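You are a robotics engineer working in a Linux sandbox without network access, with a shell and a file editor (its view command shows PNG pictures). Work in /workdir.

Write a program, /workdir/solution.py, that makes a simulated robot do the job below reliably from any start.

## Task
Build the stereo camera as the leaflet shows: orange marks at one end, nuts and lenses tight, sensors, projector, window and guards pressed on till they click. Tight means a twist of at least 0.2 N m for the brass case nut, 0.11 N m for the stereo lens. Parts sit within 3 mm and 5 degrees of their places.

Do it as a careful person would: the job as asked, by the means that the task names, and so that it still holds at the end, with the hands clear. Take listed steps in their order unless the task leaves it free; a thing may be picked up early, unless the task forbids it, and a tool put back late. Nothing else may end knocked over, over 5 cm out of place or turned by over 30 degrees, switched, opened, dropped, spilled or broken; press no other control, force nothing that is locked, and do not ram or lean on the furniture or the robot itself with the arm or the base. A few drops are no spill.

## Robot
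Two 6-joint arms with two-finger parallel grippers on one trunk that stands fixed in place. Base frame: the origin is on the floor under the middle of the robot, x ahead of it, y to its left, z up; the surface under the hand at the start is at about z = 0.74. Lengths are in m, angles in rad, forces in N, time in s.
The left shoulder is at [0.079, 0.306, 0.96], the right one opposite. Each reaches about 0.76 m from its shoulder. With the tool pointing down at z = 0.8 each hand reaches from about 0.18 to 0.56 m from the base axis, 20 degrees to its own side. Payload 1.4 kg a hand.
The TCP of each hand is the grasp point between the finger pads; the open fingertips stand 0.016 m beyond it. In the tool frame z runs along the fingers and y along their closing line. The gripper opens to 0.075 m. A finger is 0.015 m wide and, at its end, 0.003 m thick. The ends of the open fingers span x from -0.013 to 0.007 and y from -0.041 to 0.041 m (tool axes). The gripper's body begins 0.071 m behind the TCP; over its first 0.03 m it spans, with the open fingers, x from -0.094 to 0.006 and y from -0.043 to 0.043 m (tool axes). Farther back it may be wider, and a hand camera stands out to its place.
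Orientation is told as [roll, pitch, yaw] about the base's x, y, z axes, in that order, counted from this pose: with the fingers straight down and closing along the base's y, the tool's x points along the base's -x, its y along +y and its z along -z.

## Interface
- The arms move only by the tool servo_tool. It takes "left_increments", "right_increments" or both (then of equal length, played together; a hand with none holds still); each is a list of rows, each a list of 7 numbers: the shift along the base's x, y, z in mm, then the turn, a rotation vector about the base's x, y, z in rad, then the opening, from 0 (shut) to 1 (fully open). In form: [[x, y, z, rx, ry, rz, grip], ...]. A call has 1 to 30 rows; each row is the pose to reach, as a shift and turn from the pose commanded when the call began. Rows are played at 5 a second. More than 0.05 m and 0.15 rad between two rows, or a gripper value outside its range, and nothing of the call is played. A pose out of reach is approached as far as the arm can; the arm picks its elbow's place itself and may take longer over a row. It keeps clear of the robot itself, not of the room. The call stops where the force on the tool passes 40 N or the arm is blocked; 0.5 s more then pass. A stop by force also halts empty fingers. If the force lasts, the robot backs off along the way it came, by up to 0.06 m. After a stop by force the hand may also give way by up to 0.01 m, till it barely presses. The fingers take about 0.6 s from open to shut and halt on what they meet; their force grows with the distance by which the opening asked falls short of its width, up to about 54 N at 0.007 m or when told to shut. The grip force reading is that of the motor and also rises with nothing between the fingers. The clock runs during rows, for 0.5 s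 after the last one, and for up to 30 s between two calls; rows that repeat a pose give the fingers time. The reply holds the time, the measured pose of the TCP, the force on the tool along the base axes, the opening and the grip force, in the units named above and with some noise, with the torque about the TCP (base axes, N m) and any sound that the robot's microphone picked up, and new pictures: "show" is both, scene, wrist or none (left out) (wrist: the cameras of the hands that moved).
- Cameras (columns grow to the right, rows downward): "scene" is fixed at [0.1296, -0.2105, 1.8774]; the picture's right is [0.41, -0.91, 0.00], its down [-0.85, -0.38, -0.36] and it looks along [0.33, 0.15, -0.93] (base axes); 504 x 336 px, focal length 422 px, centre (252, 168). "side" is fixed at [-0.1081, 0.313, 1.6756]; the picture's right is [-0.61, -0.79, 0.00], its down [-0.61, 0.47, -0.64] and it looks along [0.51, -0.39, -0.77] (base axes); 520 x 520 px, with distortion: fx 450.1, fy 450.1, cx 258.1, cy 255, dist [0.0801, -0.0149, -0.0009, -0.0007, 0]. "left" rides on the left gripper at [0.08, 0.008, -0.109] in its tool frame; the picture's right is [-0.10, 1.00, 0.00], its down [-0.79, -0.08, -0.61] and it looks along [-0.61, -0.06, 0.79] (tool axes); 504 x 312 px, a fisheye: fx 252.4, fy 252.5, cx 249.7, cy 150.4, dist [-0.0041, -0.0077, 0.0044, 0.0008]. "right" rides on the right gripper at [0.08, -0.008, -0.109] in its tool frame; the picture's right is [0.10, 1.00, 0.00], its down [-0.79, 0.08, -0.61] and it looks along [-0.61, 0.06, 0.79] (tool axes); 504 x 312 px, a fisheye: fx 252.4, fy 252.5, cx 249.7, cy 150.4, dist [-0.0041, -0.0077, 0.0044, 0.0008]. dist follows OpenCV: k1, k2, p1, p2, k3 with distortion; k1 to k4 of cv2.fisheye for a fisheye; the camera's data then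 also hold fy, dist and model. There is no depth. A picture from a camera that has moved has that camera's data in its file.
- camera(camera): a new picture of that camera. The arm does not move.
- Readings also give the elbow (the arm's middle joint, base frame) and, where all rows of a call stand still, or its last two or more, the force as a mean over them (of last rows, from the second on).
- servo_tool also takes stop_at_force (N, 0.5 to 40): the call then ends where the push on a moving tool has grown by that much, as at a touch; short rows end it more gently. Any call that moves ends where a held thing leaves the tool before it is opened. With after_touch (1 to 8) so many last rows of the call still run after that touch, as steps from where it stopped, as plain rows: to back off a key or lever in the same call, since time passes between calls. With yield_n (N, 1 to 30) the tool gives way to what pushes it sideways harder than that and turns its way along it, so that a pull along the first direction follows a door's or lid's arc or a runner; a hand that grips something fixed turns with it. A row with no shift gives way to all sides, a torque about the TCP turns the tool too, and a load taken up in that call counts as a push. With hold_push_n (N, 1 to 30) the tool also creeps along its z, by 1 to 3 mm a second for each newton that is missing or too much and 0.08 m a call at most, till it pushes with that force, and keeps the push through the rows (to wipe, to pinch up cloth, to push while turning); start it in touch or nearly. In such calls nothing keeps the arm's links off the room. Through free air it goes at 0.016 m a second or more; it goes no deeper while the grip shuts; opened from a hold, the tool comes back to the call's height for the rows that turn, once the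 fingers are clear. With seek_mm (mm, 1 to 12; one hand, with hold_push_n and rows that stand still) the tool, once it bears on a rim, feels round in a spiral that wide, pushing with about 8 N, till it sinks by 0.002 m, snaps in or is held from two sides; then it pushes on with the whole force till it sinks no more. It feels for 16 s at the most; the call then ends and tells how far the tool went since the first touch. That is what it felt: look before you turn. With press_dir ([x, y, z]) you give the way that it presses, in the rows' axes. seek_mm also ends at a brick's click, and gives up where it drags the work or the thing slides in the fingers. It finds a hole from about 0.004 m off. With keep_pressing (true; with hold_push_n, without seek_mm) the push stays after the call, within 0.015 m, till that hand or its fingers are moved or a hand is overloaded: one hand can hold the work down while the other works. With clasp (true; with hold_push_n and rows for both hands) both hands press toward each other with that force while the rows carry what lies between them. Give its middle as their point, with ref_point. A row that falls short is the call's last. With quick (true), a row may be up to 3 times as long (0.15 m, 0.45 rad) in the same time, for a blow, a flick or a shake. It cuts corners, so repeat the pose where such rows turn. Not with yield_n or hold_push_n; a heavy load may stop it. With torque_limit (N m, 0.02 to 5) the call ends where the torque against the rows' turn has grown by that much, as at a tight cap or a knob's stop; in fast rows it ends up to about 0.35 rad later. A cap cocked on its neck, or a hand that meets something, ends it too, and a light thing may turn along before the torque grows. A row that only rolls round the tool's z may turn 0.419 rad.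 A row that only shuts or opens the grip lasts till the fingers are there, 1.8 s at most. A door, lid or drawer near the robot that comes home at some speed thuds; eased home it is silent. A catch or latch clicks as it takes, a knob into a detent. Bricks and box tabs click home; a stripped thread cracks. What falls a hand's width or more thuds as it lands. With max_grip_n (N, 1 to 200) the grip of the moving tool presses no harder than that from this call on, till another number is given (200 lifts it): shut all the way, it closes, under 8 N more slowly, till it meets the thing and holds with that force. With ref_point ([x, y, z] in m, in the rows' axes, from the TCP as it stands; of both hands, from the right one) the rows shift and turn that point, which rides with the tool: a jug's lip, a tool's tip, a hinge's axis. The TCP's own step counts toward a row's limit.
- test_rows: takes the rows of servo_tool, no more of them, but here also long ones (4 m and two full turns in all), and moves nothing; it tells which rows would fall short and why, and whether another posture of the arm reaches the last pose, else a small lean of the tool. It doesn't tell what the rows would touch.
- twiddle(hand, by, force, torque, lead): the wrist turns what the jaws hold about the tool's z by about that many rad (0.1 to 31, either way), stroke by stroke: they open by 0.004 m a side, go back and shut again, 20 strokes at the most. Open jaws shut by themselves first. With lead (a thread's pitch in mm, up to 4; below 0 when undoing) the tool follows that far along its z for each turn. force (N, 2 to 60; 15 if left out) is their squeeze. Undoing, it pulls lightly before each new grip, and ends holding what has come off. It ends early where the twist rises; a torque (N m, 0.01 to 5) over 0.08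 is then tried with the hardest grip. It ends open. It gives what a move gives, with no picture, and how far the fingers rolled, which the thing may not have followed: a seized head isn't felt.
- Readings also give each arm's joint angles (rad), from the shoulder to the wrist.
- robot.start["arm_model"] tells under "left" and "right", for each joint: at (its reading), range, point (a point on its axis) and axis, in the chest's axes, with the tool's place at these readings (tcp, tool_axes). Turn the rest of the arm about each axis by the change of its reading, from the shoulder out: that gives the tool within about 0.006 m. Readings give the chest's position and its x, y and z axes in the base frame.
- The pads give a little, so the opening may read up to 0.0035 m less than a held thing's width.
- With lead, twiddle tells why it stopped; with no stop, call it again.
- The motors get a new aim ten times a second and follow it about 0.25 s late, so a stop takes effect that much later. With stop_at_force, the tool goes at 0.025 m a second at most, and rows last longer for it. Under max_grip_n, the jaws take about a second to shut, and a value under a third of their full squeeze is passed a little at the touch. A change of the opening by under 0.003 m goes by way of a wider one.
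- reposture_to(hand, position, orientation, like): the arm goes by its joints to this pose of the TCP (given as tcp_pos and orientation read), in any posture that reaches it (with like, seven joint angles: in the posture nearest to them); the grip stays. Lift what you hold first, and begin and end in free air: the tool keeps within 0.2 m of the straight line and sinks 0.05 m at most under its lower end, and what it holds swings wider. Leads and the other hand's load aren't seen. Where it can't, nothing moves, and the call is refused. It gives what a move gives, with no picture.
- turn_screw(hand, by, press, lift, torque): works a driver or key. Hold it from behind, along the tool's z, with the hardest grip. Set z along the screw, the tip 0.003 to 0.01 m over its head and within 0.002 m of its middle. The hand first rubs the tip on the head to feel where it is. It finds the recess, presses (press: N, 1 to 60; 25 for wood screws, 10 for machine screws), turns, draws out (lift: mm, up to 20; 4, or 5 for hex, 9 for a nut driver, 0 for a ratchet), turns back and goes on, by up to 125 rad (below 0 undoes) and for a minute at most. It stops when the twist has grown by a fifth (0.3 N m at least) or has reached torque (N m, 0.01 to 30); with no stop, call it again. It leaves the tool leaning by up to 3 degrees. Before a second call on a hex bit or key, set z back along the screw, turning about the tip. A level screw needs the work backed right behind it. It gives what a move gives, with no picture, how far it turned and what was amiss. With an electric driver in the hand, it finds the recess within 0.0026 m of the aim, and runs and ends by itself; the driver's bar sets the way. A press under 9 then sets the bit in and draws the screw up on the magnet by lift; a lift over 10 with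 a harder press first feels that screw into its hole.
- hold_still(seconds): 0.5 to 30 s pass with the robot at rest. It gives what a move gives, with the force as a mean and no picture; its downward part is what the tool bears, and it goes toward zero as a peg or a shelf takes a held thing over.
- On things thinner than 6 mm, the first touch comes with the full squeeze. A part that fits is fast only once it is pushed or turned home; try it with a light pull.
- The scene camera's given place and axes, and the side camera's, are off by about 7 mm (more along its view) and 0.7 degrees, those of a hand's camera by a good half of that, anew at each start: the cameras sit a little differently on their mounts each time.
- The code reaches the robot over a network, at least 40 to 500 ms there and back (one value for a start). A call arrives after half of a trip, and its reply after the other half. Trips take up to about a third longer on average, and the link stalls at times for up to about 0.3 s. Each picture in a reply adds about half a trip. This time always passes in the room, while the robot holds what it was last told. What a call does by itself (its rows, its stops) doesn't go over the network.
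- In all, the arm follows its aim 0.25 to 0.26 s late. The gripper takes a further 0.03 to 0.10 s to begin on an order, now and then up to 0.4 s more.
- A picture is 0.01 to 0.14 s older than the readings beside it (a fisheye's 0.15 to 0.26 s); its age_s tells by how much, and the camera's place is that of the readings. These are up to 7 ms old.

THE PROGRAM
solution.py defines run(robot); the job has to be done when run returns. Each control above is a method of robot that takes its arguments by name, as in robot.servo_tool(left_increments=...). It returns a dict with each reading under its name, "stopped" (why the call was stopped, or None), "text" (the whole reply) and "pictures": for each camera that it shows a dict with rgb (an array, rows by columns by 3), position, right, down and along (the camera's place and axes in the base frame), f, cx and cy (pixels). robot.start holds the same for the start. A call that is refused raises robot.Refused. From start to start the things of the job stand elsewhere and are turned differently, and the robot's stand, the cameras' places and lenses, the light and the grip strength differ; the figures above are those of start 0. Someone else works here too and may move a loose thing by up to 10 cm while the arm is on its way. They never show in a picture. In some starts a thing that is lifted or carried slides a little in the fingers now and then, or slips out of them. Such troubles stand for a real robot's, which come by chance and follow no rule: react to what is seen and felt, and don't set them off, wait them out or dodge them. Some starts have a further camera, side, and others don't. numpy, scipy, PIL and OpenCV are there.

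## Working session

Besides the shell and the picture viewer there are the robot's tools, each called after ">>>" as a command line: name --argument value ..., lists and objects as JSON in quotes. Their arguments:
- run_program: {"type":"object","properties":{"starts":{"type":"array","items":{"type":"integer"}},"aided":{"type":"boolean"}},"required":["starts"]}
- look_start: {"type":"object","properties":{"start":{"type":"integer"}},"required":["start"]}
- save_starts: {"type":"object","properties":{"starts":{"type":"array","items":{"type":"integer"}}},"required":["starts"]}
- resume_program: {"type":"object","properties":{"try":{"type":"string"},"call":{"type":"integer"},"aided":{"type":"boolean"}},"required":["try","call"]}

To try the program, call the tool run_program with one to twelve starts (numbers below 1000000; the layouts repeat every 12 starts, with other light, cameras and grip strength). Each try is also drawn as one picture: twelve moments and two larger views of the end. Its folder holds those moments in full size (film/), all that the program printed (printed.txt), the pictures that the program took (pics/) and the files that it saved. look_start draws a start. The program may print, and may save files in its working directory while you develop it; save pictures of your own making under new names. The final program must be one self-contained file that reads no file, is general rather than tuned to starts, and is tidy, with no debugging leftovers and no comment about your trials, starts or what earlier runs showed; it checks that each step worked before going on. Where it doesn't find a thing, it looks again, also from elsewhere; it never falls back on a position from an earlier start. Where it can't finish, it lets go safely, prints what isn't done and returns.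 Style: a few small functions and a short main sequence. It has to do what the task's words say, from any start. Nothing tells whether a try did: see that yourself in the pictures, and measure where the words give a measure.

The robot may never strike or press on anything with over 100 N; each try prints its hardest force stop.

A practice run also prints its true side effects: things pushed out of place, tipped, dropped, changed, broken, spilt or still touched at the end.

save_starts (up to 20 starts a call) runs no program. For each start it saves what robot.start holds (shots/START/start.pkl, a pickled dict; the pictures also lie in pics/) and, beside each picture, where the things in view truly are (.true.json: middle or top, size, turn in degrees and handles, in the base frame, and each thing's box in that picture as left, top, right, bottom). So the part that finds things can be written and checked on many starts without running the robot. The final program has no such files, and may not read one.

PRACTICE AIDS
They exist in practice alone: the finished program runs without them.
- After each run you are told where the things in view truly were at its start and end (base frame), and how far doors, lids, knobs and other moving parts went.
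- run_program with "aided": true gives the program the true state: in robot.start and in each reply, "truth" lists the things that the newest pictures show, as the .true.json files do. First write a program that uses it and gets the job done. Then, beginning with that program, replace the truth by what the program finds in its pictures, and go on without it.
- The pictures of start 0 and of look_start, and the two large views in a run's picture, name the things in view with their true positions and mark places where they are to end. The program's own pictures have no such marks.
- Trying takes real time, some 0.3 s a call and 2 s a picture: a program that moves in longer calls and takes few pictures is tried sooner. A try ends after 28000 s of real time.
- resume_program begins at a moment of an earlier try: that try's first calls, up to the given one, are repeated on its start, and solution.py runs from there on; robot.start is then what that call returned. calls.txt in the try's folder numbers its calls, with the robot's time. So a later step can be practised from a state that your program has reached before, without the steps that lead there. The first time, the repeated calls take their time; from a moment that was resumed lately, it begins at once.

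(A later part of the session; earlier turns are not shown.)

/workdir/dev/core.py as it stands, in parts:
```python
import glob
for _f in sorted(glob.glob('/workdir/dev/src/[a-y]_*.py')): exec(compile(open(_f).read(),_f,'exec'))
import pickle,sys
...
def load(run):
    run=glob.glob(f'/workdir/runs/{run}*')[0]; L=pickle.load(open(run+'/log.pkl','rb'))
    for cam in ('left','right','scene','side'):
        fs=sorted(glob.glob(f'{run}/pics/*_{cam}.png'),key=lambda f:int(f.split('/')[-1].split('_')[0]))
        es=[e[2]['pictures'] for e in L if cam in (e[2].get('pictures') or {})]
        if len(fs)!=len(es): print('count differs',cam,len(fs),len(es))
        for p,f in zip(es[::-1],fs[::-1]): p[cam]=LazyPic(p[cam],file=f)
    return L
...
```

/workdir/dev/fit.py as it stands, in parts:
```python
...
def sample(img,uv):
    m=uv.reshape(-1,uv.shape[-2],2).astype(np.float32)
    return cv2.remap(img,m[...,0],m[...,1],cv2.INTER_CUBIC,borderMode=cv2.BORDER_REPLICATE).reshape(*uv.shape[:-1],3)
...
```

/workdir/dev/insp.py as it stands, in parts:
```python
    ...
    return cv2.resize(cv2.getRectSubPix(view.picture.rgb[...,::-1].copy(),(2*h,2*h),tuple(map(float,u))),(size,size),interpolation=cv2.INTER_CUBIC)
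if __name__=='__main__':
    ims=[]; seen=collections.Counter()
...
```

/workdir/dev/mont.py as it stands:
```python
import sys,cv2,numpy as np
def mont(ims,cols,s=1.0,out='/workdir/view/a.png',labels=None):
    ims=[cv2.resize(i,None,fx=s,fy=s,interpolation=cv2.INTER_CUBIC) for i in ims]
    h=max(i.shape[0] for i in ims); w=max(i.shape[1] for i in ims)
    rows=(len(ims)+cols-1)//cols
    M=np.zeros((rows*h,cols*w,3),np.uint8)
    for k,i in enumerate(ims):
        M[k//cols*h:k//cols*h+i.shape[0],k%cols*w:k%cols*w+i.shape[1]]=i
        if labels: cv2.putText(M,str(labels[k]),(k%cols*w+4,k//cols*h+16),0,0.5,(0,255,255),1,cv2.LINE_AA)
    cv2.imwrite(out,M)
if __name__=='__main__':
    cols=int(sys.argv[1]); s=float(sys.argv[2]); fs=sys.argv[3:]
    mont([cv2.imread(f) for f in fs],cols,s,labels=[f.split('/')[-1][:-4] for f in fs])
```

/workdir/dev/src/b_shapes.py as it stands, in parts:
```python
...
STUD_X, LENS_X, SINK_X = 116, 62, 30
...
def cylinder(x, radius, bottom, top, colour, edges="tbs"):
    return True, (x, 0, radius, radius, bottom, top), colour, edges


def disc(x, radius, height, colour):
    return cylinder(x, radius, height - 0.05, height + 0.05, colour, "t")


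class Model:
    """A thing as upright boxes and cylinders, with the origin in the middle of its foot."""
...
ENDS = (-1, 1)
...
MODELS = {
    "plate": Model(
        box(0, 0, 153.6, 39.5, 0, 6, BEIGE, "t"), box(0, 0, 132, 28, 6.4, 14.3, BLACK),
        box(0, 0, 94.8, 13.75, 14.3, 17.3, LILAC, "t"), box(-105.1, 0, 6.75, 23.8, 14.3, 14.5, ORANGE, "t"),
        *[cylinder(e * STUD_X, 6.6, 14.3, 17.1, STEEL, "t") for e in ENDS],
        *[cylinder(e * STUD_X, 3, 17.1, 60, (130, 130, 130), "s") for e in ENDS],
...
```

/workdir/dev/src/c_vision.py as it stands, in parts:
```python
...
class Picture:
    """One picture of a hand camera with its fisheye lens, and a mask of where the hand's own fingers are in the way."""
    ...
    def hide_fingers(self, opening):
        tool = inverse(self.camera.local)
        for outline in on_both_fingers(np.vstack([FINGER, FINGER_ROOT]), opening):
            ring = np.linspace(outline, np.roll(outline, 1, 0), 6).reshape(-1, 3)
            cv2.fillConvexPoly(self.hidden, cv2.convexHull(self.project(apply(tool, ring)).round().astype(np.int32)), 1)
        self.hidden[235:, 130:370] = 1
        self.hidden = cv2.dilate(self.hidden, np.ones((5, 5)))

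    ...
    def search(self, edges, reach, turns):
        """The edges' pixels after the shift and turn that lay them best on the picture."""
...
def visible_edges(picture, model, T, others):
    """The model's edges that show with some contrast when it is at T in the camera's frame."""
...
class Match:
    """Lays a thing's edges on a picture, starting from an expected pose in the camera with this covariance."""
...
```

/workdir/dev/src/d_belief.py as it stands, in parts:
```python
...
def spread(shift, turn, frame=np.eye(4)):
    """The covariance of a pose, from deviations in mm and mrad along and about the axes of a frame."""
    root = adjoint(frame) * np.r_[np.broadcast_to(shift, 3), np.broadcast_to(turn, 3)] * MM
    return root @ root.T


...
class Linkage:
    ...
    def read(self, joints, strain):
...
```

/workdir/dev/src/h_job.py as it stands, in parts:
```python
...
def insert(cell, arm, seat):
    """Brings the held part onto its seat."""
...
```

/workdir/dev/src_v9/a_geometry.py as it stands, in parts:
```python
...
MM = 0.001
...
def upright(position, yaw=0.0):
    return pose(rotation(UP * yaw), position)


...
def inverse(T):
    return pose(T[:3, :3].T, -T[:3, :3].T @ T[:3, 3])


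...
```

```bash
cd /workdir; cat dev/src/b_shapes.py; cat dev/dbg.py; cat dev/mk.sh
```

```text
# ---------------------------------------------------------------- what the things look like

TABLE_GREY, BEIGE, BLACK, LILAC = (165, 165, 165), (215, 212, 200), (45, 45, 48), (135, 135, 165)
ORANGE, GREEN, BLUE, RED = (225, 110, 50), (45, 110, 60), (20, 70, 140), (205, 40, 35)
GOLD, CREAM, STEEL, WHITE = (200, 160, 55), (205, 198, 175), (180, 180, 180), (200, 200, 195)
STUD_X, LENS_X, SINK_X = 116, 62, 30


def box(x, y, half_x, half_y, bottom, top, colour, edges="tbs"):
    """Sizes in mm; edges names those worth looking for: top, bottom, sides."""
    return False, (x, y, half_x, half_y, bottom, top), colour, edges


def cylinder(x, radius, bottom, top, colour, edges="tbs"):
    return True, (x, 0, radius, radius, bottom, top), colour, edges


def disc(x, radius, height, colour):
    return cylinder(x, radius, height - 0.05, height + 0.05, colour, "t")


class Model:
    """A thing as upright boxes and cylinders, with the origin in the middle of its foot."""

    def __init__(self, *shapes):
        rounds, sizes, colours, self.edge_kinds = zip(*shapes)
        self.round, self.colour = np.array(rounds), np.array(colours, float)
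        self.middle, self.half, self.heights = np.split(np.array(sizes) * MM, 3, axis=1)
        self.extent = (np.abs(self.middle) + self.half).max(0)
        self.height = self.heights.max()
        self.radius = math.hypot(*self.extent, self.height / 2)
        self.rims = [self._rim(i) for i in range(len(shapes))]
        self.outline = np.array([[*point, z] for (rim, _), heights in zip(self.rims, self.heights)
                                 for point in rim[::4] for z in heights])
        levels = [MM] if self.extent[0] > 0.1 else [MM, self.height]
        self.footprint = np.array(list(itertools.product(*(np.linspace(-e, e, int(e / 0.006) + 2) for e in self.extent), levels)))

    def middle_at(self, T):
        return apply(T, UP * self.height / 2)

    def resting(self, quarters, yaw=0.0):
        """Its pose over the origin when it stands (0), lies on its side (1) or is upside down (2)."""
        R = rotation(UP * yaw) @ rotation([0, quarters * math.pi / 2, 0])
        return pose(R, UP * (self.extent[0] if quarters == 1 else self.height / 2) - R @ UP * self.height / 2)

    def _rim(self, i):
        half = self.half[i]
        if self.round[i]:
            angles = np.linspace(0, 2 * math.pi, max(16, int(half[0] * 4700)), endpoint=False)
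            c, s = np.cos(angles), np.sin(angles)
            return self.middle[i] + half * np.c_[c, s], np.c_[-s, c]
        points, directions = [], []
        for along, sign in itertools.product(np.eye(2), (-1, 1)):
            length = half @ along
            steps = np.linspace(-1, 1, int(np.clip(length / MM, 3, 60))) * max(length - 1.5 * MM, length / 2)
            points.append(self.middle[i] + np.outer(steps, along) + sign * half * (1 - along))
            directions.append(np.tile(along, (len(steps), 1)))
        return np.vstack(points), np.vstack(directions)

    def _posts(self, i, eye):
        if not self.round[i]:
            return self.middle[i] + self.half[i] * np.array([[1, 1], [1, -1], [-1, 1], [-1, -1]])
        x, y = eye[:2] - self.middle[i]
        angles = math.atan2(y, x) + np.array([1, -1]) * math.acos(min(1, self.half[i, 0] / math.hypot(x, y, 1e-9)))
        return self.middle[i] + self.half[i] * np.c_[np.cos(angles), np.sin(angles)]

    def edges(self, eye):
        """Points on the edges, the edges' directions and the shapes that they belong to."""
        rows = []
        for i, (kinds, (bottom, top), (rim, along)) in enumerate(zip(self.edge_kinds, self.heights, self.rims)):
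            ones = np.ones(len(rim))
            rows += [np.c_[rim, z * ones, along, 0 * ones, i * ones] for k, z in (("t", top), ("b", bottom)) if k in kinds]
            if "s" in kinds:
                levels = np.linspace(bottom, top, max(2, int((top - bottom) * 750)) + 2)[1:-1]
                rows.append([[*post, z, *UP, i] for post in self._posts(i, eye) for z in levels])
        rows = np.vstack(rows)
        return rows[:, :3], rows[:, 3:6], rows[:, 6].astype(int)

    def cast(self, eye, rays, up=UP):
        """For each ray the depth (9 for a miss), the shape and the colour that it hits, with the light coming from up."""
        rays = np.where(np.abs(rays) < 1e-9, 1e-9, rays)
        low, high = ((z - eye[2]) / rays[:, 2:] for z in self.heights.T)
        offset = self.middle - eye[:2]
        (mid_x, span_x), (mid_y, span_y) = (
            (offset[:, k] / rays[:, k, None], self.half[:, k] / np.abs(rays[:, k, None])) for k in (0, 1))
        flat, toward = (rays[:, :2] ** 2).sum(1, keepdims=True), rays[:, :2] @ offset.T
        square = toward ** 2 - flat * ((offset ** 2).sum(1) - self.half[:, 0] ** 2)
        root = np.sqrt(np.maximum(square, 0))
        enter = np.where(self.round, np.where(square > 0, (toward - root) / flat, 9), np.maximum(mid_x - span_x, mid_y - span_y))
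        leave = np.where(self.round, (toward + root) / flat, np.minimum(mid_x + span_x, mid_y + span_y))
        depth = np.maximum(enter, np.minimum(low, high))
        depth = np.where((depth > 0) & (depth <= np.minimum(leave, np.maximum(low, high))), depth, 9)
        shape, depth = depth.argmin(1), depth.min(1)
        outward = (eye[:2] + depth[:, None] * rays[:, :2] - self.middle[shape]) / self.half[shape]
        outward = np.where(self.round[shape, None], outward, np.trunc(1.001 * outward))
        facing = np.where(enter[np.arange(len(rays)), shape] == depth, outward @ up[:2].round(), -np.sign(rays[:, 2]) * up[2].round())
        colour = self.colour[shape] * (0.7 + 0.3 * np.sqrt(facing.clip(0, 1)))[:, None]
        return depth, np.where(depth < 9, shape, -1), np.where(depth[:, None] < 9, colour, TABLE_GREY)

    def distance(self, points):
        """How far points lie from the thing; below zero inside it."""
        offset = np.abs(points[..., None, :2] - self.middle)
        beside = np.where(self.round, np.hypot(offset[..., 0], offset[..., 1]) - self.half[:, 0], (offset - self.half).max(-1))
        z = points[..., None, 2]
        return np.maximum(beside, np.maximum(z - self.heights[:, 1], self.heights[:, 0] - z)).min(-1)


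ENDS = (-1, 1)
LONG_KINDS = ("plate", "shell", "board")
CORNERS = list(itertools.product(ENDS, ENDS))
MODELS = {
    "plate": Model(
        box(0, 0, 153.6, 39.5, 0, 6, BEIGE, "t"), box(0, 0, 132, 28, 6.4, 14.3, BLACK),
        box(0, 0, 94.8, 13.75, 14.3, 17.3, LILAC, "t"), box(-105.1, 0, 6.75, 23.8, 14.3, 14.5, ORANGE, "t"),
        *[cylinder(e * STUD_X, 6.6, 14.3, 17.1, STEEL, "t") for e in ENDS],
        *[cylinder(e * STUD_X, 3, 17.1, 60, (130, 130, 130), "s") for e in ENDS],
        *[box(e * 123.5, f * 32.3, 9, 3.3, 6, 12.2, BEIGE, "t") for e, f in CORNERS],
        *[box(e * 136.4, f * 26, 3.3, 9.6, 6, 12.2, BEIGE, "t") for e, f in CORNERS]),
    "board": Model(
        box(0, 0, 125, 22, 0.8, 2, GREEN, "tb"), box(-102.8, 0, 6.4, 22, 2, 2.1, ORANGE, "t"),
        *[box(x, 0, half, half, 2, 7.3, CREAM, "t") for x, half in ((0, 7.6), (-LENS_X, 5.6), (LENS_X, 5.6))],
        *[box(e * SINK_X, 0, 7.8, 14, 2, 18, (125, 125, 128), "s") for e in ENDS]),
    "shell": Model(
        box(0, 0, 132, 28, 1, 30.5, BLUE), box(-96.5, 0, 6.4, 24.7, 30.5, 30.7, ORANGE, "t"),
        *[cylinder(e * LENS_X, 17.4, 30.5, 38, STEEL, "t") for e in ENDS],
        *[disc(e * LENS_X, 12.9, 38, (50, 60, 80)) for e in ENDS]),
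    "sensor": Model(
        box(0, 0, 13.8, 13.8, 0, 14.5, BLACK), box(0, 0, 8.9, 8.9, 14.5, 16.1, GOLD, "t"),
        box(0, 0, 6.5, 6.5, 16.1, 16.2, (70, 135, 140), "t"), box(0, 0, 6, 6, -0.05, 0, (25, 25, 25), "")),
    "projector": Model(
        cylinder(0, 14.3, 0, 16.1, RED), cylinder(0, 8.2, 16.1, 18.7, RED, "t"), disc(0, 5.9, 19.1, (60, 60, 60)),
        cylinder(0, 9.5, -0.05, 0, (165, 25, 20), "")),
    "spacer": Model(cylinder(0, 6.9, 0, 20.9, WHITE), *[disc(0, 3.6, z, (70, 68, 60)) for z in (0, 20.9)]),
    "nut": Model(
        cylinder(0, 11.8, 5.3, 14.7, GOLD), cylinder(0, 8.3, 0, 5.3, GOLD, "bs"), *[disc(0, 3.2, z, (90, 65, 15)) for z in (0, 14.7)]),
    "window": Model(cylinder(0, 14, 4.8, 16, BLACK), cylinder(0, 8.7, 0, 4.8, BLACK, "bs"), disc(0, 13, 16.8, (118, 72, 74))),
    "lens": Model(
        cylinder(0, 15, 5.7, 39, BLACK), cylinder(0, 11.5, 0, 5.7, (110, 110, 110), "bs"), disc(0, 13.8, 39.5, (95, 95, 105))),
    "guard": Model(
        cylinder(0, 21, 0, 45.2, (200, 200, 200), "bs"), cylinder(0, 21, 45.2, 47.9, (55, 55, 55), "tb"),
        disc(0, 14.5, 48.1, (100, 100, 100)), disc(0, 18, 0, (120, 120, 120))),
}

# One finger's outline in the tool frame, y counted from its pad: down the outer side, round the tip, up the inner side.
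FINGER = np.array([
    [6.6, 16.5, -32.8], [6.7, 10.2, -17.7], [6.6, 7.5, -10.7], [6.6, 4.7, 5.4], [6.8, 2.6, 16], [6, 0, 16],
    [-4.1, 0, 15.8], [-15.1, 0, 4.4], [-24.9, 0.5, -6.5], [-44.6, 1.8, -28.3]]) * MM
PAD = np.array([-2.5, 0, 10]) * MM  # where the pads bear
FINGER_ROOT = np.array([[-90, 2, -71], [6.6, 0, -75], [6.6, 30, -75], [6.6, 29, -58]]) * MM


def on_both_fingers(points, opening):
    one = points + [0, opening / 2, 0]
    return np.stack([one, one * [1, -1, 1]])


# ======== development only
import pickle, time, sys, traceback
np.set_printoptions(precision=1, suppress=True, linewidth=200)
LOG = open('log.txt', 'w', buffering=1)
def say(*a): print(f"#{len(REC.log) - 1} {REC.clock:.0f}s", *a, file=LOG)
def tell(*a, **k): say(*a); BRIEF.append(' '.join(map(str, a)))
BRIEF = []
class Rec:
    def __init__(s, robot):
        s.r = robot; s.log = [('start', {}, {**robot.start, 'pictures': {c: {a: b for a, b in p.items() if a != 'rgb'} for c, p in (robot.start.get('pictures') or {}).items()}}, {})]
        s.start = robot.start; s.Refused = robot.Refused; s.cell = None; s.truth = robot.start.get('truth'); s.clock = 0; s.truth_at = 0; s.plate_true = None
    def __getattr__(s, n):
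        f = getattr(s.r, n)
        def g(**k):
            t0 = time.time(); o = f(**k); s.log.append((n, k, {**o, 'pictures': {c: {a: b for a, b in p.items() if a != 'rgb'} for c, p in (o.get('pictures') or {}).items()}}, dict(wall=(t0, time.time()), cpu=time.process_time())))
            s.clock = o.get('clock', s.clock)
            if o.get('pictures') and 'truth' in o:
                s.truth = o['truth']; s.truth_at = len(s.log) - 1
                for t in s.truth:
                    if t['name'].endswith('plate'): s.plate_true = truthT(t); s.plate_true[2, 3] = TABLE_Z
            keys = ('clock', 'left', 'right', 'chest', 'stops so far')
            extra = [l for l in o.get('text', '').split('\n') if l.strip() and (not l.startswith(keys) or 'reach' in l)]
            if o.get('stopped') or extra: say('   !!', o.get('stopped'), ' | '.join(extra)[:300])
            if o.get('stopped') and not ('torque_limit' in k and 'torque' in o['stopped']) or o.get('heard') and 'snap' not in o['heard']: BRIEF.append(f"#{len(s.log)-1}!{str(o.get('stopped'))[:30]}/{o.get('heard')}")
            return o
        return g
    def note(s, **k): s.log[-1][3].update(k)
    def save(s): pickle.dump(s.log, open('log.pkl', 'wb'))
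def truthT(t): return upright([*t['centre'][:2], t['foot_top_z'][0]], math.radians(t['yaw']))
def truth_of(thing):
    c = [t for t in REC.truth or [] if t['name'].split()[-1] == thing.kind]
    if not c: return None
    t = min(c, key=lambda t: np.linalg.norm(np.array(t['centre']) - thing.position))
    return t if np.linalg.norm(np.array(t['centre']) - thing.position) < .08 else None
def tr(thing):
    t = truth_of(thing); p = REC.plate_true
    if t is None or p is None: return 'T?' if REC.truth else ''
    l = apply(inverse(p), np.array([*t['centre'][:2], t['foot_top_z'][0]])) * 1000
    return f"T[{l[0]:.0f} {l[1]:.0f} {l[2]:.0f} y{math.degrees(wrapped(math.radians(t['yaw']) - yaw_of(p))):.0f} t{t['tilt']}]"
def bel(thing):
    p = REC.cell.the('plate'); l = inverse(p.pose) @ thing.pose if p else thing.pose
    return f"{thing.kind} B[{l[0,3]*1000:.1f} {l[1,3]*1000:.1f} {l[2,3]*1000:.1f} y{math.degrees(yaw_of(l)):.1f} t{math.degrees(lean_of(l)):.1f}]{tr(thing)}"
def state(arm):
    o = arm.reply; h = arm.hand; d = difference(arm.reading, arm.command)[:3] * 1000; s = stance_of(h, arm.pose)
    return f"{h[0]}({s[0]:.3f} {s[1]:.3f} {s[2]:.3f} y{math.degrees(s[3]):.0f} t{math.degrees(s[4]):.0f}) lag{d.round(1)} F{np.array(o[h+'_wrist_force'])} Mz{o[h+'_wrist_torque'][2]:.2f} w{o[h+'_gripper_width']*1000:.1f}"
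def wrap(owner, name):
    def deco(f):
        old = owner[name] if isinstance(owner, dict) else getattr(owner, name)
        def g(*a, **k): return f(old, *a, **k)
        owner.__setitem__(name, g) if isinstance(owner, dict) else setattr(owner, name, g)
    return deco
G = globals(); MATCHES = []
@wrap(Match, '__init__')
def _(old, m, *a): old(m, *a); MATCHES[:] = [m]
@wrap(G, 'recognise')
def _(old, picture, thing, things):
    r = old(picture, thing, things); m = MATCHES[0]
    if r is not None:
        REC.log[-1][3].setdefault('matches', []).append(dict(kind=thing.kind, hand=picture.camera.parent.hand, T=m.T, expected=m.expected, score=m.score, count=m.count, ok=r, pixels=picture.project(apply(m.T, getattr(m, 'points', np.zeros((0, 3))))).astype(np.float32), agrees=np.ones(len(getattr(m, 'points', [])), bool), held=thing.parent is picture.camera.parent, mount=picture.camera.local))
    return r
@wrap(Cell, '__init__')
def _(old, cell, robot): REC.cell = cell; old(cell, robot)
@wrap(Cell, 'look')
def _(old, cell, arm, *a):
    found = old(cell, arm, *a); ms = REC.log[-1][3].get('matches', [])
    REC.note(hand=arm.hand, pose=arm.pose.copy(), camera=arm.camera.pose.copy(), things=[(t.kind, t.pose.copy(), getattr(t.parent, 'kind', getattr(t.parent, 'hand', None))) for t in cell.things], where=sys._getframe(2).f_code.co_name)
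    say('  look', sys._getframe(2).f_code.co_name, state(arm), bel(arm.held or FOCUS[0]) if arm.held or FOCUS[0] in cell.things else '', ' '.join(f"{m['kind'][:3]}{'*' * m['held']}{'' if m['ok'] else '!'}{m['score']*100:.0f}/{m['count']}" for m in ms))
    return found
FOCUS = [None]
@wrap(Cell, 'admit')
def _(old, cell, s, match): t = old(cell, s, match); say('admit', bel(t), t.position[:2].round(3).tolist(), f'q{s.quality:.2f} s{match.score:.2f}'); return t
@wrap(G, 'identify')
def _(old, views, spot):
    r = old(views, spot); at = [i for i, e in enumerate(REC.log) if e[3].get('where') == 'scan_long'][-3:]
    c = [t for t in REC.truth or [] if t['name'].split()[-1] in MODELS and math.dist(t['centre'][:2], spot[:2]) < 0.025]
    t = min(c, key=lambda t: math.dist(t['centre'][:2], spot[:2])) if c else None
    oracle = ORACLE.get('pose') if ORACLE and math.dist(MODELS[ORACLE['kind']].middle_at(ORACLE['pose'])[:2], spot[:2]) < 0.03 else None
    REC.note(inspect=dict(at=at, spot=spot, fallen=ORACLE.get('kind', '---'), result=tuple(r), truth=t, oracle=oracle))
    wrong = t and (t['name'].split()[-1] != r.kind or abs(t['tilt'] - math.degrees(lean_of(r.pose))) > 30 and not (r.kind == 'spacer' and t['tilt'] > 150))
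    off = '' if oracle is None else f' off{math.degrees(math.acos(np.clip(oracle[:3, 2] @ r.pose[:3, 2], -1, 1))):.0f}'
    say('INSPECT', spot.round(3).tolist(), r.kind, round(math.degrees(lean_of(r.pose))), f'q{r.quality:.2f}', t and (t['name'], t['tilt']), off)
    BRIEF.append(f"(i {r.kind[:3]}{'/' * round(lean_of(r.pose) / 1.57)}{r.quality * 100:.0f}" + (f" WRONG {t['name'].split()[-1][:3]}{t['tilt']}" if wrong else '' if t or not REC.truth else ' none') + off + ')')
    return r
ORACLE = {}
@wrap(Cell, 'forget')
def _(old, cell, thing):
    if thing in cell.things: say('forget', bel(thing), sys._getframe(2).f_code.co_name)
    old(cell, thing)
@wrap(Cell, 'get_bearings')
def _(old, cell):
    old(cell); n = collections.Counter(t.kind for t in cell.things)
    tell(f'found@{REC.clock:.0f}s', {k: n[k] for k in COUNTS if n[k] != COUNTS[k]} or 'all')
@wrap(Arm, 'calibrate_camera')
def _(old, arm): old(arm); say('calibrate', arm.hand, arm.calibrated, round(MATCHES[0].score, 2))
@wrap(G, 'pick_up')
def _(old, cell, c):
    FOCUS[0] = c.thing; say('PICK', bel(c.thing), c.arm.hand, f'merit {c.merit:.2f} grip x{c.grip.x*1000:.0f}'); old(cell, c); say('picked', state(c.arm), bel(c.thing)); BRIEF.append(c.thing.kind[:3] + ':' + c.arm.hand[0])
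@wrap(G, 'set_down')
def _(old, cell, arm, place): say('SET DOWN', place[:2, 3].round(3).tolist(), round(math.degrees(yaw_of(place)))); BRIEF.append('>' + '/' * round(lean_of(place) / 1.57)); old(cell, arm, place)
@wrap(G, 'try_entry')
def _(old, cell, arm, seat, *a): r = old(cell, arm, seat, *a); say('entry', r, a[-2] * 1000, a[-1]); BRIEF[-1] += '+' if r else '-'; return r
@wrap(G, 'push_home')
def _(old, cell, arm, seat): old(cell, arm, seat); r = not seat.step.clicks and seat.height(arm.held) < seat.thread + (3.5 if seat.long else 2.2) * MM; say('home', r, 'click' * arm.clicked); BRIEF[-1] += 'c' if arm.clicked else 'h' if r else 'x'
@wrap(G, 'is_seated')
def _(old, cell, arm, thing, *a): r = old(cell, arm, thing, *a); say('SEATED', r, bel(thing)); BRIEF[-1] += '' if r else '?'; return r
@wrap(G, 'screw_down')
def _(old, cell, thing, *a): r = old(cell, thing, *a); say('SCREWED', round(r, 2), bel(thing)); BRIEF[-1] += f' T{r:.1f}'; return r
@wrap(Trouble, '__init__')
def _(old, e, *a): old(e, *a); tell(f'<#{len(REC.log)-1} {a[0]}>')
@wrap(G, 'run')
def _(old, robot):
    global REC
    REC = Rec(robot); t0 = time.time()
    try: old(REC)
    except BaseException: traceback.print_exc(file=LOG); raise
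    finally: REC.save(); print(' '.join(BRIEF)[:1500], f'| {REC.clock:.0f}s, wall {time.time()-t0:.0f}, cpu {time.process_time():.0f}')
#!/bin/bash
cd /workdir; cat dev/src/[a-y]_*.py dev/dbg.py "$@" > solution.py; python -c "import ast;ast.parse(open('solution.py').read())"
```

```bash
cd /workdir; cat > /tmp/st.py <<'E'
import glob,re,collections
S=collections.defaultdict(list)
for f in sorted(glob.glob('runs/0[12-3][0-9]_*/log.txt')):
    if int(f[5:8])<15: continue
    L=open(f).read().split('\n'); seq=[]
    for l in L:
        if ' look is_seated' in l or (' look view_from' in l and seq):
            seq.append(l)
        elif 'SEATED' in l:
            kind=l.split()[4]; ok=l.split()[3]
            sc=[re.findall(r' %s(!?\d+/\d+)'%kind[:3],x) for x in seq]
            S[kind].append((f[5:-8],ok,sc)); seq=[]
        elif 'look' in l: seq=[]
for k,v in S.items():
    n=collections.Counter((ok,len(sc)) for _,ok,sc in v); print(k,dict(n))
for k,v in S.items():
    for r,ok,sc in v:
        if (ok!='True' or len(sc)>1) and k not in('board','shell'): print(k,r,ok,sc)
print(sorted(int(sc[0][-1].lstrip('!').split('/')[0]) for _,ok,sc in S['spacer'] if sc and sc[0])[:40])
E
python /tmp/st.py | cut -c1-220 | head -70
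```

```text
board {('True', 1): 12, ('False', 1): 2, ('True', 0): 39}
sensor {('True', 1): 101, ('False', 3): 1}
projector {('True', 1): 48, ('False', 3): 1}
spacer {('True', 1): 82, ('True', 2): 4, ('False', 3): 5, ('True', 3): 3}
shell {('True', 1): 11, ('False', 1): 2, ('True', 0): 28}
nut {('True', 1): 75, ('False', 3): 2}
lens {('True', 1): 60, ('False', 3): 2}
window {('True', 1): 27}
guard {('True', 1): 52}
sensor 027_start98 False [['!43/46'], [], ['!31/26']]
projector 021_start72 False [['!7/9'], [], ['!11/13']]
spacer 018_start62 True [['!55/34'], ['81/29', '97/33']]
spacer 018_start64 True [['!54/39'], ['84/43']]
spacer 018_start69 True [['!50/28'], ['89/33']]
spacer 018_start70 True [['!48/31'], ['89/47']]
spacer 021_start74 False [['57/39'], [], ['99/73']]
spacer 021_start80 False [['77/51'], [], ['95/70']]
spacer 021_start80 False [['84/56'], [], ['97/71']]
spacer 021_start80 False [['86/56'], [], ['95/70']]
spacer 021_start80 False [['83/54'], [], ['95/70']]
spacer 021_start82 True [['!47/32'], [], ['92/67']]
spacer 025_start86 True [['!47/27'], [], ['65/34', '94/80']]
spacer 025_start89 True [['!53/37'], [], ['100/74']]
nut 031_start145 False [['!20/17'], [], ['!38/35']]
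nut 031_start150 False [['!23/22'], [], ['!52/48']]
lens 021_start75 False [['!30/46', '!22/31'], ['!13/16', '!37/48'], ['!32/38', '!41/50']]
lens 021_start75 False [['!30/34', '!36/46'], ['!28/35', '!39/51'], ['!50/61']]
[47, 47, 48, 50, 53, 54, 55, 55, 56, 56, 57, 57, 58, 59, 59, 59, 59, 59, 60, 61, 61, 64, 65, 65, 66, 66, 67, 68, 69, 70, 70, 70, 72, 73, 73, 74, 74, 74, 75, 77]
```

```bash
cd /workdir; sed -n '1,/^def believe/p' dev/src/d_belief.py; cat runs/033_start1010/pics/220_right.json | head -c 900; grep -n "mount\|def calibrate_camera" -A0 dev/src/e_arm.py
```

```text
# ---------------------------------------------------------------- what is believed, and how surely

def spread(shift, turn, frame=np.eye(4)):
    """The covariance of a pose, from deviations in mm and mrad along and about the axes of a frame."""
    root = adjoint(frame) * np.r_[np.broadcast_to(shift, 3), np.broadcast_to(turn, 3)] * MM
    return root @ root.T


def on_table(shift, turn, T):
    """The same for a thing that can only slide and turn on the table."""
    return spread([shift, shift, 0.05], [0.2, 0.2, turn], pose(T[:3, :3].T, np.zeros(3)))


class Belief:
    """One Kalman filter over the arms' errors and the poses of the cameras and things."""

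    def __init__(self):
        self.members, self.covariance = [], np.zeros((0, 0))

    def add(self, member, doubt):
        size = len(self.covariance)
        self.members.append(member)
        self.covariance = block_diag(self.covariance, doubt)
        return np.arange(size, len(self.covariance))

    def remove(self, member):
        self.members.remove(member)
        self.covariance = np.delete(np.delete(self.covariance, member.span, 0), member.span, 1)
        for other in self.members:
            other.span = other.span - len(member.span) * (other.span > member.span[0])

    def loosen(self, span, doubt):
        self.covariance[np.ix_(span, span)] += doubt

    def rewrite(self, span, rows):
        """Makes these errors the given linear function of all errors."""
        self.covariance[span] = rows @ self.covariance
        self.covariance[:, span] = self.covariance @ rows.T

    def reset(self, span, doubt):
        self.rewrite(span, np.zeros((len(span), len(self.covariance))))
        self.loosen(span, doubt)

    def learn(self, rows, information, evidence):
        """Takes in a measurement of rows @ errors, given in information form."""
        linked = self.covariance @ rows.T
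        gain = linked @ np.linalg.inv(np.eye(len(rows)) + information @ rows @ linked)
        self.covariance -= gain @ information @ linked.T
        self.covariance = (self.covariance + self.covariance.T) / 2
        for member in self.members:
            member.correct(gain[member.span] @ evidence)

    def rows(self, frame):
        """How the errors move a frame, as a small motion in the base frame."""
        rows = np.zeros((6, len(self.covariance)))
        while frame is not None:
            rows[:, frame.span] = frame.sensitivity()
            frame = frame.parent
        return rows

    def relative_rows(self, frame, seen_from):
        return adjoint(inverse(frame.pose)) @ (self.rows(frame) - self.rows(seen_from))


class Thing:
    """A frame that stands on the table (no parent) or rides on a hand or on another thing."""

    def __init__(self, belief, kind, parent, local, doubt):
        self.belief, self.kind, self.model, self.parent, self.local = belief, kind, MODELS.get(kind), parent, local
        self.span, self.fast, self.looks, self.inspected = belief.add(self, doubt), kind == "plate", 0, False

    @property
    def pose(self):
        return self.local if self.parent is None else self.parent.pose @ self.local

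    @property
    def position(self):
        return self.pose[:3, 3]

    @property
    def middle(self):
        return self.model.middle_at(self.pose)

    @property
    def quarters(self):
        """By how many quarter turns the thing has fallen over."""
        return round(lean_of(self.pose) / (math.pi / 2))

    @property
    def slack(self):
        """How the thing may have moved unnoticed: nudged on the table, slid between the pads, or not down on its seat."""
        if self.fast or not self.model:
            return spread(0, 0)
        if self.parent is None:
            return on_table(3, 30, self.pose)
        if isinstance(self.parent, Linkage):
            return self.in_pads(0.5, 60) + spread([0, 0, 4], 0, pose(self.pose[:3, :3].T, np.zeros(3)))
        return spread([2, 2, 3], 2 / max(self.model.radius, 0.03))

    def in_pads(self, shift, turn):
        """The covariance of a held thing that slides and turns between the pads. Only long things are seen to turn."""
        turns = [8, turn, 8] if self.kind in LONG_KINDS else 3
        return spread([shift, 0.2, shift], turns, inverse(self.local) @ upright(PAD))

    def sensitivity(self):
        return adjoint(self.pose)

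    def correct(self, error):
        self.local = self.local @ twist(error)

    def loosen(self, doubt):
        self.belief.loosen(self.span, doubt)

    def put(self, parent, local, doubt):
        """Forgets where the thing was."""
        self.belief.reset(self.span, doubt)
        self.parent, self.local, self.looks, self.inspected = parent, local, 0, False

    def hand_to(self, parent):
        """From now on the thing rides on this parent, from where it is."""
        self.belief.rewrite(self.span, self.belief.relative_rows(self, parent))
        self.parent, self.local = parent, self.pose if parent is None else inverse(parent.pose) @ self.pose


class Linkage:
    """Where an arm's tool truly is. Each joint has an offset, sag, backlash, give under load and a drifting rest,
    and the whole arm sits a little twisted on its shoulder."""

    parent = None
    USUAL_POSTURE = np.array([0, 1.2, 1.0, 0.7, 1.57, 0])
    DRIFT = spread(0.7, 2.5)

    def __init__(self, belief, hand, joints):
        self.belief, self.hand, self.joints = belief, hand, joints
        self.span, self.last_way, self.strain = belief.add(self, np.zeros((36, 36))), np.zeros(6), np.zeros(6)
        self.unlearn()

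    def unlearn(self):
        self.errors = np.outer([0, 0, 0, -0.06, 0, 0], np.ones(6))
        self.belief.reset(self.span, block_diag(spread([20, 30, 30], 45), spread([2, 5, 5], 6), spread([2, 1, 1], 2),
                                                spread(40, 40), self.DRIFT, spread(10, 20)))
        self.correct(np.zeros(36))

    def _factors(self, joints, strain):
        return 1, joints - self.USUAL_POSTURE, self.last_way, strain, 1

    def _joint_error(self, joints, strain=0):
        return sum(error * factor for error, factor in zip(self.errors, self._factors(joints, strain)))

    def correct(self, error):
        self.errors = self.errors + error.reshape(6, 6)
        mount = upright(shoulder(self.hand))
        self.base = mount @ twist(self.errors[5]) @ inverse(mount)
        tool, self.motions = forward(self.hand, self.joints + self._joint_error(self.joints, self.strain))
        self.pose = self.base @ tool

    def sensitivity(self):
        motions = adjoint(self.base) @ self.motions
        return np.hstack([motions * factor for factor in self._factors(self.joints, self.strain)]
                         + [adjoint(self.base @ upright(shoulder(self.hand)))])

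    def read(self, joints, strain):
        change, self.joints, self.strain = joints - self.joints, joints, strain
        self.last_way = np.clip(self.last_way + change / 0.004, -1, 1)
        kept, span = math.exp(-np.linalg.norm(change) / 0.6), self.span[24:30]
        self.belief.rewrite(span, kept * np.eye(len(self.belief.covariance))[span])
        self.belief.loosen(span, self.DRIFT * (1 - kept ** 2))
        self.errors[4] *= kept
        self.correct(np.zeros(36))

    def doubt(self):
        self.belief.loosen(self.span[24:30], 16 * self.DRIFT)

    def joints_for(self, T):
        """The readings at which the tool truly has one or many poses."""
        joints = backward(self.hand, inverse(self.base) @ T)
        return joints - self._joint_error(joints)


def overlap(camera, a, b):
    """Whether two things may cover each other in the camera's view."""
    views = [thing.middle - camera.position for thing in (a, b)]
    distances = np.linalg.norm(views, axis=1)
    widths = np.arcsin(np.minimum(1, np.array([a.model.radius, b.model.radius]) / distances))
    return math.acos(np.clip(views[0] @ views[1] / distances.prod(), -1, 1)) < widths.sum()


def picture_bias(match, factor):
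    """Covariance of the error that blur and an imperfect model leave in a fitted pose; the factor is for its depth and turn."""
    middle, sizes = match.points.mean(0), 3 * match.points.std(0) + MM
    eye = inverse(match.T)[:3, 3] - middle
    pixel = np.linalg.norm(eye) / match.picture.focal[0]
    turns = 0.3 * factor * pixel / np.maximum(np.roll(sizes, 1), np.roll(sizes, 2))
    covariance = np.diag(np.r_[np.full(3, 0.2 * pixel), turns] ** 2)
    covariance[:3, :3] += np.outer(eye, eye) * turns.min() ** 2
    return adjoint(upright(middle)) @ covariance @ adjoint(upright(middle)).T


def believe(match, thing, bias=None):
{"position": [0.3234, -0.1403, 0.9444], "right": [-0.7637, 0.6451, -0.0246], "down": [0.3504, 0.4462, 0.8234], "along": [0.5422, 0.6202, -0.5668], "f": 252.4, "cx": 249.7, "cy": 150.4, "fy": 252.5, "dist": [-0.0041, -0.0077, 0.0044, 0.0008], "model": "fisheye", "age_s": 0.204}60:        mount = inverse(self.reading) @ camera_pose(robot.start["pictures"][hand])
61:        self.camera = Thing(belief, "camera", self, mount, spread([2.5, 2.5, 5], 5))
--
152:    def calibrate_camera(self):
153:        """Finds how the camera sits on its mount from where the open fingers show."""
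```

```bash
cd /workdir; cat > dev/seatstat.py <<'E'
import sys; sys.path.insert(0,'/workdir/dev')
from core import *
class Cam:
    def __init__(s,T,local): s.pose,s.local,s.position=T,local,T[:3,3]
def samples(run):
    L=load(run); out=[]; spacer_started=False
    for i,(n,k,o,notes) in enumerate(L):
        if 'things' not in notes or not notes.get('matches'): continue
        th=notes['things']; h=notes['hand']
        if not any(t[0]=='board' and t[2]=='plate' for t in th) or any(t[0]=='shell' and t[2]=='plate' for t in th): continue
        if not any(m['kind'] in('board','plate') and m['ok'] for m in notes['matches']): continue
        plate=[t[1] for t in th if t[0]=='plate'][0]
        for e in ENDS:
            seat=plate@upright([e*STUD_X*MM,0,19.3*MM])
            d=np.linalg.norm(seat[:3,3]-notes['camera'][:3,3])
            if d>0.3: continue
            near=[t for t in th if t[0]=='spacer' and np.linalg.norm(t[1][:2,3]-seat[:2,3])<0.02]
            if any(t[2]!='plate' and t[1][2,3]-seat[2,3]<0.06 for t in near): continue
            out.append(dict(run=run,i=i,hand=h,pic=o['pictures'][h],cam=notes['camera'],mount=notes['matches'][0]['mount'],w=o[h+'_gripper_width'],seat=seat,d=d,
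                there=any(t[2]=='plate' for t in near),where=notes['where'],others=[(t[0],t[1]) for t in th if not(t[0]=='spacer' and t[2]=='plate' and np.linalg.norm(t[1][:2,3]-seat[:2,3])<0.02) and np.linalg.norm(t[1][:3,3]-seat[:3,3])<0.2]))
    return out
if __name__=='__main__':
    S=[]
    for r in sorted(glob.glob('/workdir/runs/0[12][0-9]_*/log.pkl')):
        run=r.split('/')[-2]
        if run[:3] in('018','019','020','021','022','023','024','025'):
            try: S+=samples(run)
            except Exception as e: print(run,repr(e)[:80])
    for s in S: s['file']=s['pic']['file']; s['pic']={k:v for k,v in s['pic'].items()}
    pickle.dump(S,open('/tmp/seats.pkl','wb'))
    print(len(S),collections.Counter((s['there'],s['where']) for s in S))
E
timeout 500 python dev/seatstat.py 2>&1 | tail -8 | cut -c1-900
```

```text
4477 Counter({(False, 'try_entry'): 2411, (False, 'is_seated'): 243, (False, 'push_home'): 238, (False, 'pick_up'): 234, (False, 'straddle'): 205, (True, 'try_entry'): 184, (False, 'hover_over'): 183, (False, 'scan_long'): 170, (True, 'is_seated'): 95, (False, 'insert'): 81, (True, 'pick_up'): 74, (True, 'straddle'): 70, (True, 'push_home'): 64, (True, 'scan_long'): 52, (True, 'hover_over'): 48, (False, 'view_from'): 42, (True, 'set_down'): 29, (False, 'set_down'): 29, (True, 'view_from'): 16, (True, 'insert'): 9})
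```

```bash
cd /workdir; cat > dev/seatstat2.py <<'E'
import sys; sys.path.insert(0,'/workdir/dev')
from seatstat import *
import random
S=pickle.load(open('/tmp/seats.pkl','rb')); random.seed(1)
S=[s for s in S if s['d']<0.26]
P=[s for s in S if s['there']]; N=[s for s in S if not s['there'] and s['where'] not in('try_entry','push_home')]; N=random.sample(N,350)
def pic_of(s):
    p=Picture({**s['pic'],'rgb':cv2.imread(s['file'])[...,::-1].copy()},Cam(s['cam'],s['mount'])); p.hide_fingers(s['w']); return p
def trial(s,p,model,slack):
    T=inverse(s['cam'])@s['seat']; others=[(MODELS[k],inverse(P)@s['seat']) for k,P in s['others']]
    return Match(p,lambda at: visible_edges(p,model,at,others),T,3*spread([0.7,0.7,0.3],[2,2,30])+spread(0.3,2)+slack)
def sp(c,edges='tbs'): return Model(cylinder(0,6.9,0,20.9,c,edges),*[disc(0,3.6,z,(70,68,60)) for z in (0,20.9)])
big=spread([2,2,3],2/0.03); small=spread([0,0,3],0)
V={'now':(MODELS['spacer'],big),'tight':(MODELS['spacer'],small),'w230':(sp((230,230,225)),big),'w230t':(sp((230,230,225)),small),'w215t':(sp((215,212,205)),small)}
R={k:[] for k in V}
for s in P+N:
    p=pic_of(s)
    for k,(m,sl) in V.items():
        t=trial(s,p,m,sl); R[k].append((s['there'],s['where']=='is_seated',s['d'],t.in_view,t.score,t.count))
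pickle.dump(R,open('/tmp/seatR.pkl','wb'))
for k,r in R.items():
    r=np.array(r,float); r=r[r[:,3]>=20]; sc=r[:,4]*(r[:,5]>=18)
    a,b,c=sc[r[:,0]==1],sc[r[:,0]==0],sc[(r[:,0]==1)&(r[:,1]==1)]
    print(k,len(a),len(b),'there',np.percentile(a,[1,5,10,25,50]),'first',np.percentile(c,[1,5,10,25,50]),'empty',np.percentile(b,[50,75,90,95,99]),'miss',(a<.55).mean().round(3),'false',(b>=.55).mean().round(3))
E
OMP_NUM_THREADS=1 timeout 570 python dev/seatstat2.py
```

```text
now 166 244 there [0.   0.48 0.53 0.66 0.81] first [0.46 0.52 0.55 0.64 0.79] empty [0.35 0.42 0.49 0.53 0.66] miss 0.108 false 0.041
tight 166 244 there [0.   0.45 0.51 0.63 0.76] first [0.4  0.43 0.5  0.59 0.72] empty [0.3  0.37 0.44 0.49 0.67] miss 0.145 false 0.029
w230 159 240 there [0.   0.   0.45 0.6  0.81] first [0.47 0.5  0.56 0.62 0.79] empty [0.33 0.39 0.44 0.47 0.55] miss 0.17 false 0.008
w230t 159 240 there [0.   0.   0.4  0.56 0.74] first [0.4  0.43 0.48 0.56 0.7 ] empty [0.   0.33 0.38 0.41 0.51] miss 0.239 false 0.008
w215t 166 244 there [0.   0.45 0.51 0.64 0.77] first [0.39 0.44 0.5  0.6  0.72] empty [0.31 0.37 0.44 0.49 0.67] miss 0.151 false 0.029
```

```bash
cd /workdir; cat > /tmp/yaw.py <<'E'
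import pickle,glob,numpy as np,collections
R=collections.defaultdict(list)
for f in sorted(glob.glob('runs/0*/log.pkl')):
    try: L=pickle.load(open(f,'rb'))
    except Exception: continue
    last={}; plate=None
    for e in L:
        for t in e[2].get('truth') or []:
            k=t['name'].split()[-1]
            if k=='board': plate=t
            if k in('sensor','projector') and plate and abs(plate['centre'][2]-0.766)<0.0012 and abs(t['centre'][2]-(0.767 if k=='sensor' else 0.768))<0.0008 and abs(t['centre'][0]-plate['centre'][0])<0.003:
                last[k,round((t['centre'][1]-plate['centre'][1])/0.062)]=((t['yaw']-plate['yaw']+45)%90-45,t['tilt'])
    for (k,_),v in last.items(): R[k].append(v)
for k,v in R.items(): print(k,len(v),sorted(collections.Counter(np.round(np.abs(np.array(v)[:,0]),1).tolist()).items()),'tilt',max(t for _,t in v))
E
timeout 400 python /tmp/yaw.py; grep -n "vantages" dev/src/*.py dev/*.py
```

```text
sensor 107 [(0.0, 37), (1.0, 29), (2.0, 29), (3.0, 12)] tilt 1
projector 52 [(0.0, 8), (1.0, 20), (2.0, 11), (3.0, 7), (4.0, 3), (5.0, 3)] tilt 4
dev/src/g_cell.py:154:    def vantages(self, arm, spot):
dev/src/g_cell.py:166:        cost, arm, poses = min((self.vantages(arm, spot) for arm in self.arms), key=lambda choice: choice[0])
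```

```bash
cd /workdir; cat > /tmp/yaw2.py <<'E'
import glob,re
for f in sorted(glob.glob('runs/0[12-3][0-9]_*/log.txt')):
    if int(f[5:8])<18: continue
    L=open(f).read().split('\n'); seq=[]; 
    for l in L:
        m=re.search(r'look (\w+) .*Mz(\S+) .*projector B\[\S+ \S+ (\S+) y(\S+) t\S+\]T\[\S+ \S+ (\S+) y(\S+) t(\S+)\]',l)
        if m and m[1] in('try_entry','push_home','is_seated'):
            seq.append(f"{m[1][0]}{(float(m[6])+45)%90-45:.0f}@{m[5]}"+(f"({m[2]})" if abs(float(m[2]))>0.12 else ''))
        if 'snap' in l and seq: seq.append('CLICK')
        if 'SEATED' in l and 'projector' in l and seq:
            print(f[5:-8][:3],f[5:-8][9:],' '.join(seq[-9:])); seq=[]
E
python /tmp/yaw2.py | cut -c1-150
```

```text
018 61 t-12@27 t-12@24 t-4@23 CLICK t0@19(-0.68) p-1@19 i-1@19
018 62 t37@25 t29@24 t21@24 t13@24 t5@24 t-3@20 CLICK p-2@19 i-3@19
018 63 t-26@24 t-18@24 t-10@24 t-1@24 t5@20(-0.27) p4@20(-0.13) CLICK p4@19(-0.18) i4@19
018 64 t35@25 t27@24 t19@25 t11@25 t3@23 CLICK t-1@19(0.58) p-1@19 i-1@19
018 65 t34@24 t26@24 t18@24 t10@24 t2@23 CLICK t1@19(0.43) p1@19 i2@19
018 66 t-8@30 t-8@24 t-1@23 t5@21(-0.38) p4@20(-0.17) p4@19(-0.21) CLICK p4@19(-0.13) i4@19
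018 67 t-12@32 t-12@24 t-5@24 CLICK t0@19(-0.79) p-1@19 i-1@19
018 68 t-12@31 t-13@24 t-6@23 t3@20 CLICK p3@19 i2@19
018 69 t-2@30 t-3@23 t4@22(-0.15) t7@21(-0.66) p5@21(-0.25) p5@20(-0.26) CLICK p5@19(-0.24) i4@19
018 70 t38@24 t30@25 t23@25 t14@24 t7@24 CLICK t0@19(0.31) p0@19 i0@19
018 71 t-4@31 t-4@23 CLICK t0@19(-0.68) p-1@19 i-1@19
021 72 t11@24 t3@24 t-4@22(0.22) p-4@22 p-4@20 p-3@20 CLICK p-3@19(0.13) i-1@61
021 73 t-18@31 t-18@24 t-10@24 t-3@23 t4@20(-0.21) CLICK p4@19 i4@19
021 74 t-40@24 t-32@24 t-24@24 t-16@24 t-8@24 t0@20 CLICK p0@19 i0@19
021 75 t-35@24 t-27@24 t-19@24 t-11@24 t-3@24 CLICK t1@19(-0.47) p1@19 i0@19
021 76 t32@24 t24@24 t16@24 t8@24 t1@24 CLICK t-2@19(0.64) p-2@19 i-2@19
021 77 t23@24 t23@29 t23@25 t15@24 t7@24 CLICK t-1@20 p-1@19 i0@19
021 78 t-40@25 t-31@24 t-23@24 t-15@24 t-7@25 t1@20 CLICK p1@19 i1@19
021 79 t-12@30 t-12@24 t-4@23 CLICK t-1@19(-0.83) p-1@19 i-1@19
021 80 t-5@29 t-5@23 t2@20 CLICK p2@19 i2@19
021 81 t36@24 t28@24 t20@24 t12@24 t4@24 CLICK t-2@19(0.34) p-2@19 i-2@19
021 82 t-25@31 t-25@24 t-17@24 t-9@24 CLICK t-1@19 p-1@19 i-1@19
021 83 t-23@24 t-15@24 t-7@24 t1@25 t1@28 t1@20 CLICK p1@19 i0@19
025 84 t37@24 t29@24 t21@24 t13@24 t6@23 CLICK t-1@19(0.17) p-1@19 i-1@19
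025 85 t-20@31 t-20@24 t-13@24 t-5@25 CLICK t1@19(-0.16) p1@19 i1@19
025 86 t1@32 CLICK t1@19 p1@19 i1@19
025 87 t2@22 t6@22(-0.64) t6@28(-0.62) t7@21(-0.72) t3@19 CLICK t2@19(0.54) p2@19 i2@19
025 88 t-36@24 t-28@24 t-21@24 t-13@24 t-5@24 CLICK t1@19 p1@19 i1@19
025 89 t37@25 t30@24 t22@24 t14@25 t6@24 CLICK t-1@20 p-1@19 i-1@19
025 90 t-29@30 t-29@25 t-22@24 t-14@24 t-6@23 CLICK t0@19(-0.41) p0@19 i0@19
025 91 t-9@31 t-9@24 CLICK t-2@19 p-2@19 i-2@19
025 92 t-17@24 t-9@24 t-2@23 t5@21(-0.31) p4@20(-0.13) p4@19(-0.19) CLICK p4@19(-0.14) i4@19
025 93 t23@24 t30@24 t-11@31 t-11@24 t-4@23 t3@20(-0.15) CLICK p3@20 i3@19
025 94 t-20@24 t-20@26 t-20@24 t-12@24 t-4@24 CLICK t1@19(-0.44) p1@19 i1@19
025 95 t-8@24 t-1@23 t7@23 t7@24 t7@24 t0@20 CLICK p-1@19 i-1@19
027 100 t-31@33 t-31@24 t-23@24 t-15@24 t-8@24 t0@20 CLICK p0@19 i0@19
027 103 t-34@24 t-26@24 t-18@24 t-11@24 t-3@24 t4@20(-0.26) CLICK p4@19(-0.14) i3@19
027 106 t-4@31 t-4@23 CLICK t0@19(-0.74) p-1@19 i-1@19
027 115 t-25@24 t-17@24 t-10@24 t-3@30 t-4@23 CLICK t1@19(-0.62) p1@19 i0@19
027 96 t-16@30 t-16@24 t-9@24 t-1@22 CLICK p-1@19 i-1@19
027 98 t-7@30 t-7@23 CLICK t0@19(-0.21) p-1@19 i-1@19
031 145 t-24@28 t-24@24 t-17@25 t-10@24 CLICK t-2@19 p-2@19 i-2@19
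031 146 t-26@25 t-18@25 t-11@24 t-3@25 t4@20(-0.19) p4@20(-0.13) CLICK p4@19 i3@19
031 147 t-36@25 t-29@24 t-21@25 t-14@24 t-6@24 t2@20 CLICK p2@19 i2@19
031 148 t32@24 t24@24 t16@24 t9@25 t1@24 CLICK t-3@19(0.65) p-3@19 i-3@19
031 150 t-32@27 t-32@25 t-25@24 t-17@24 t-9@24 CLICK t-2@19 p-2@19 i-2@19
031 151 t-11@31 t-11@24 t-4@24 CLICK t0@19(-0.91) p0@19 i0@19
031 152 t-24@24 t-16@24 t-8@24 t0@21 t5@20(-0.41) p5@19(-0.22) CLICK p5@19 i4@19
```

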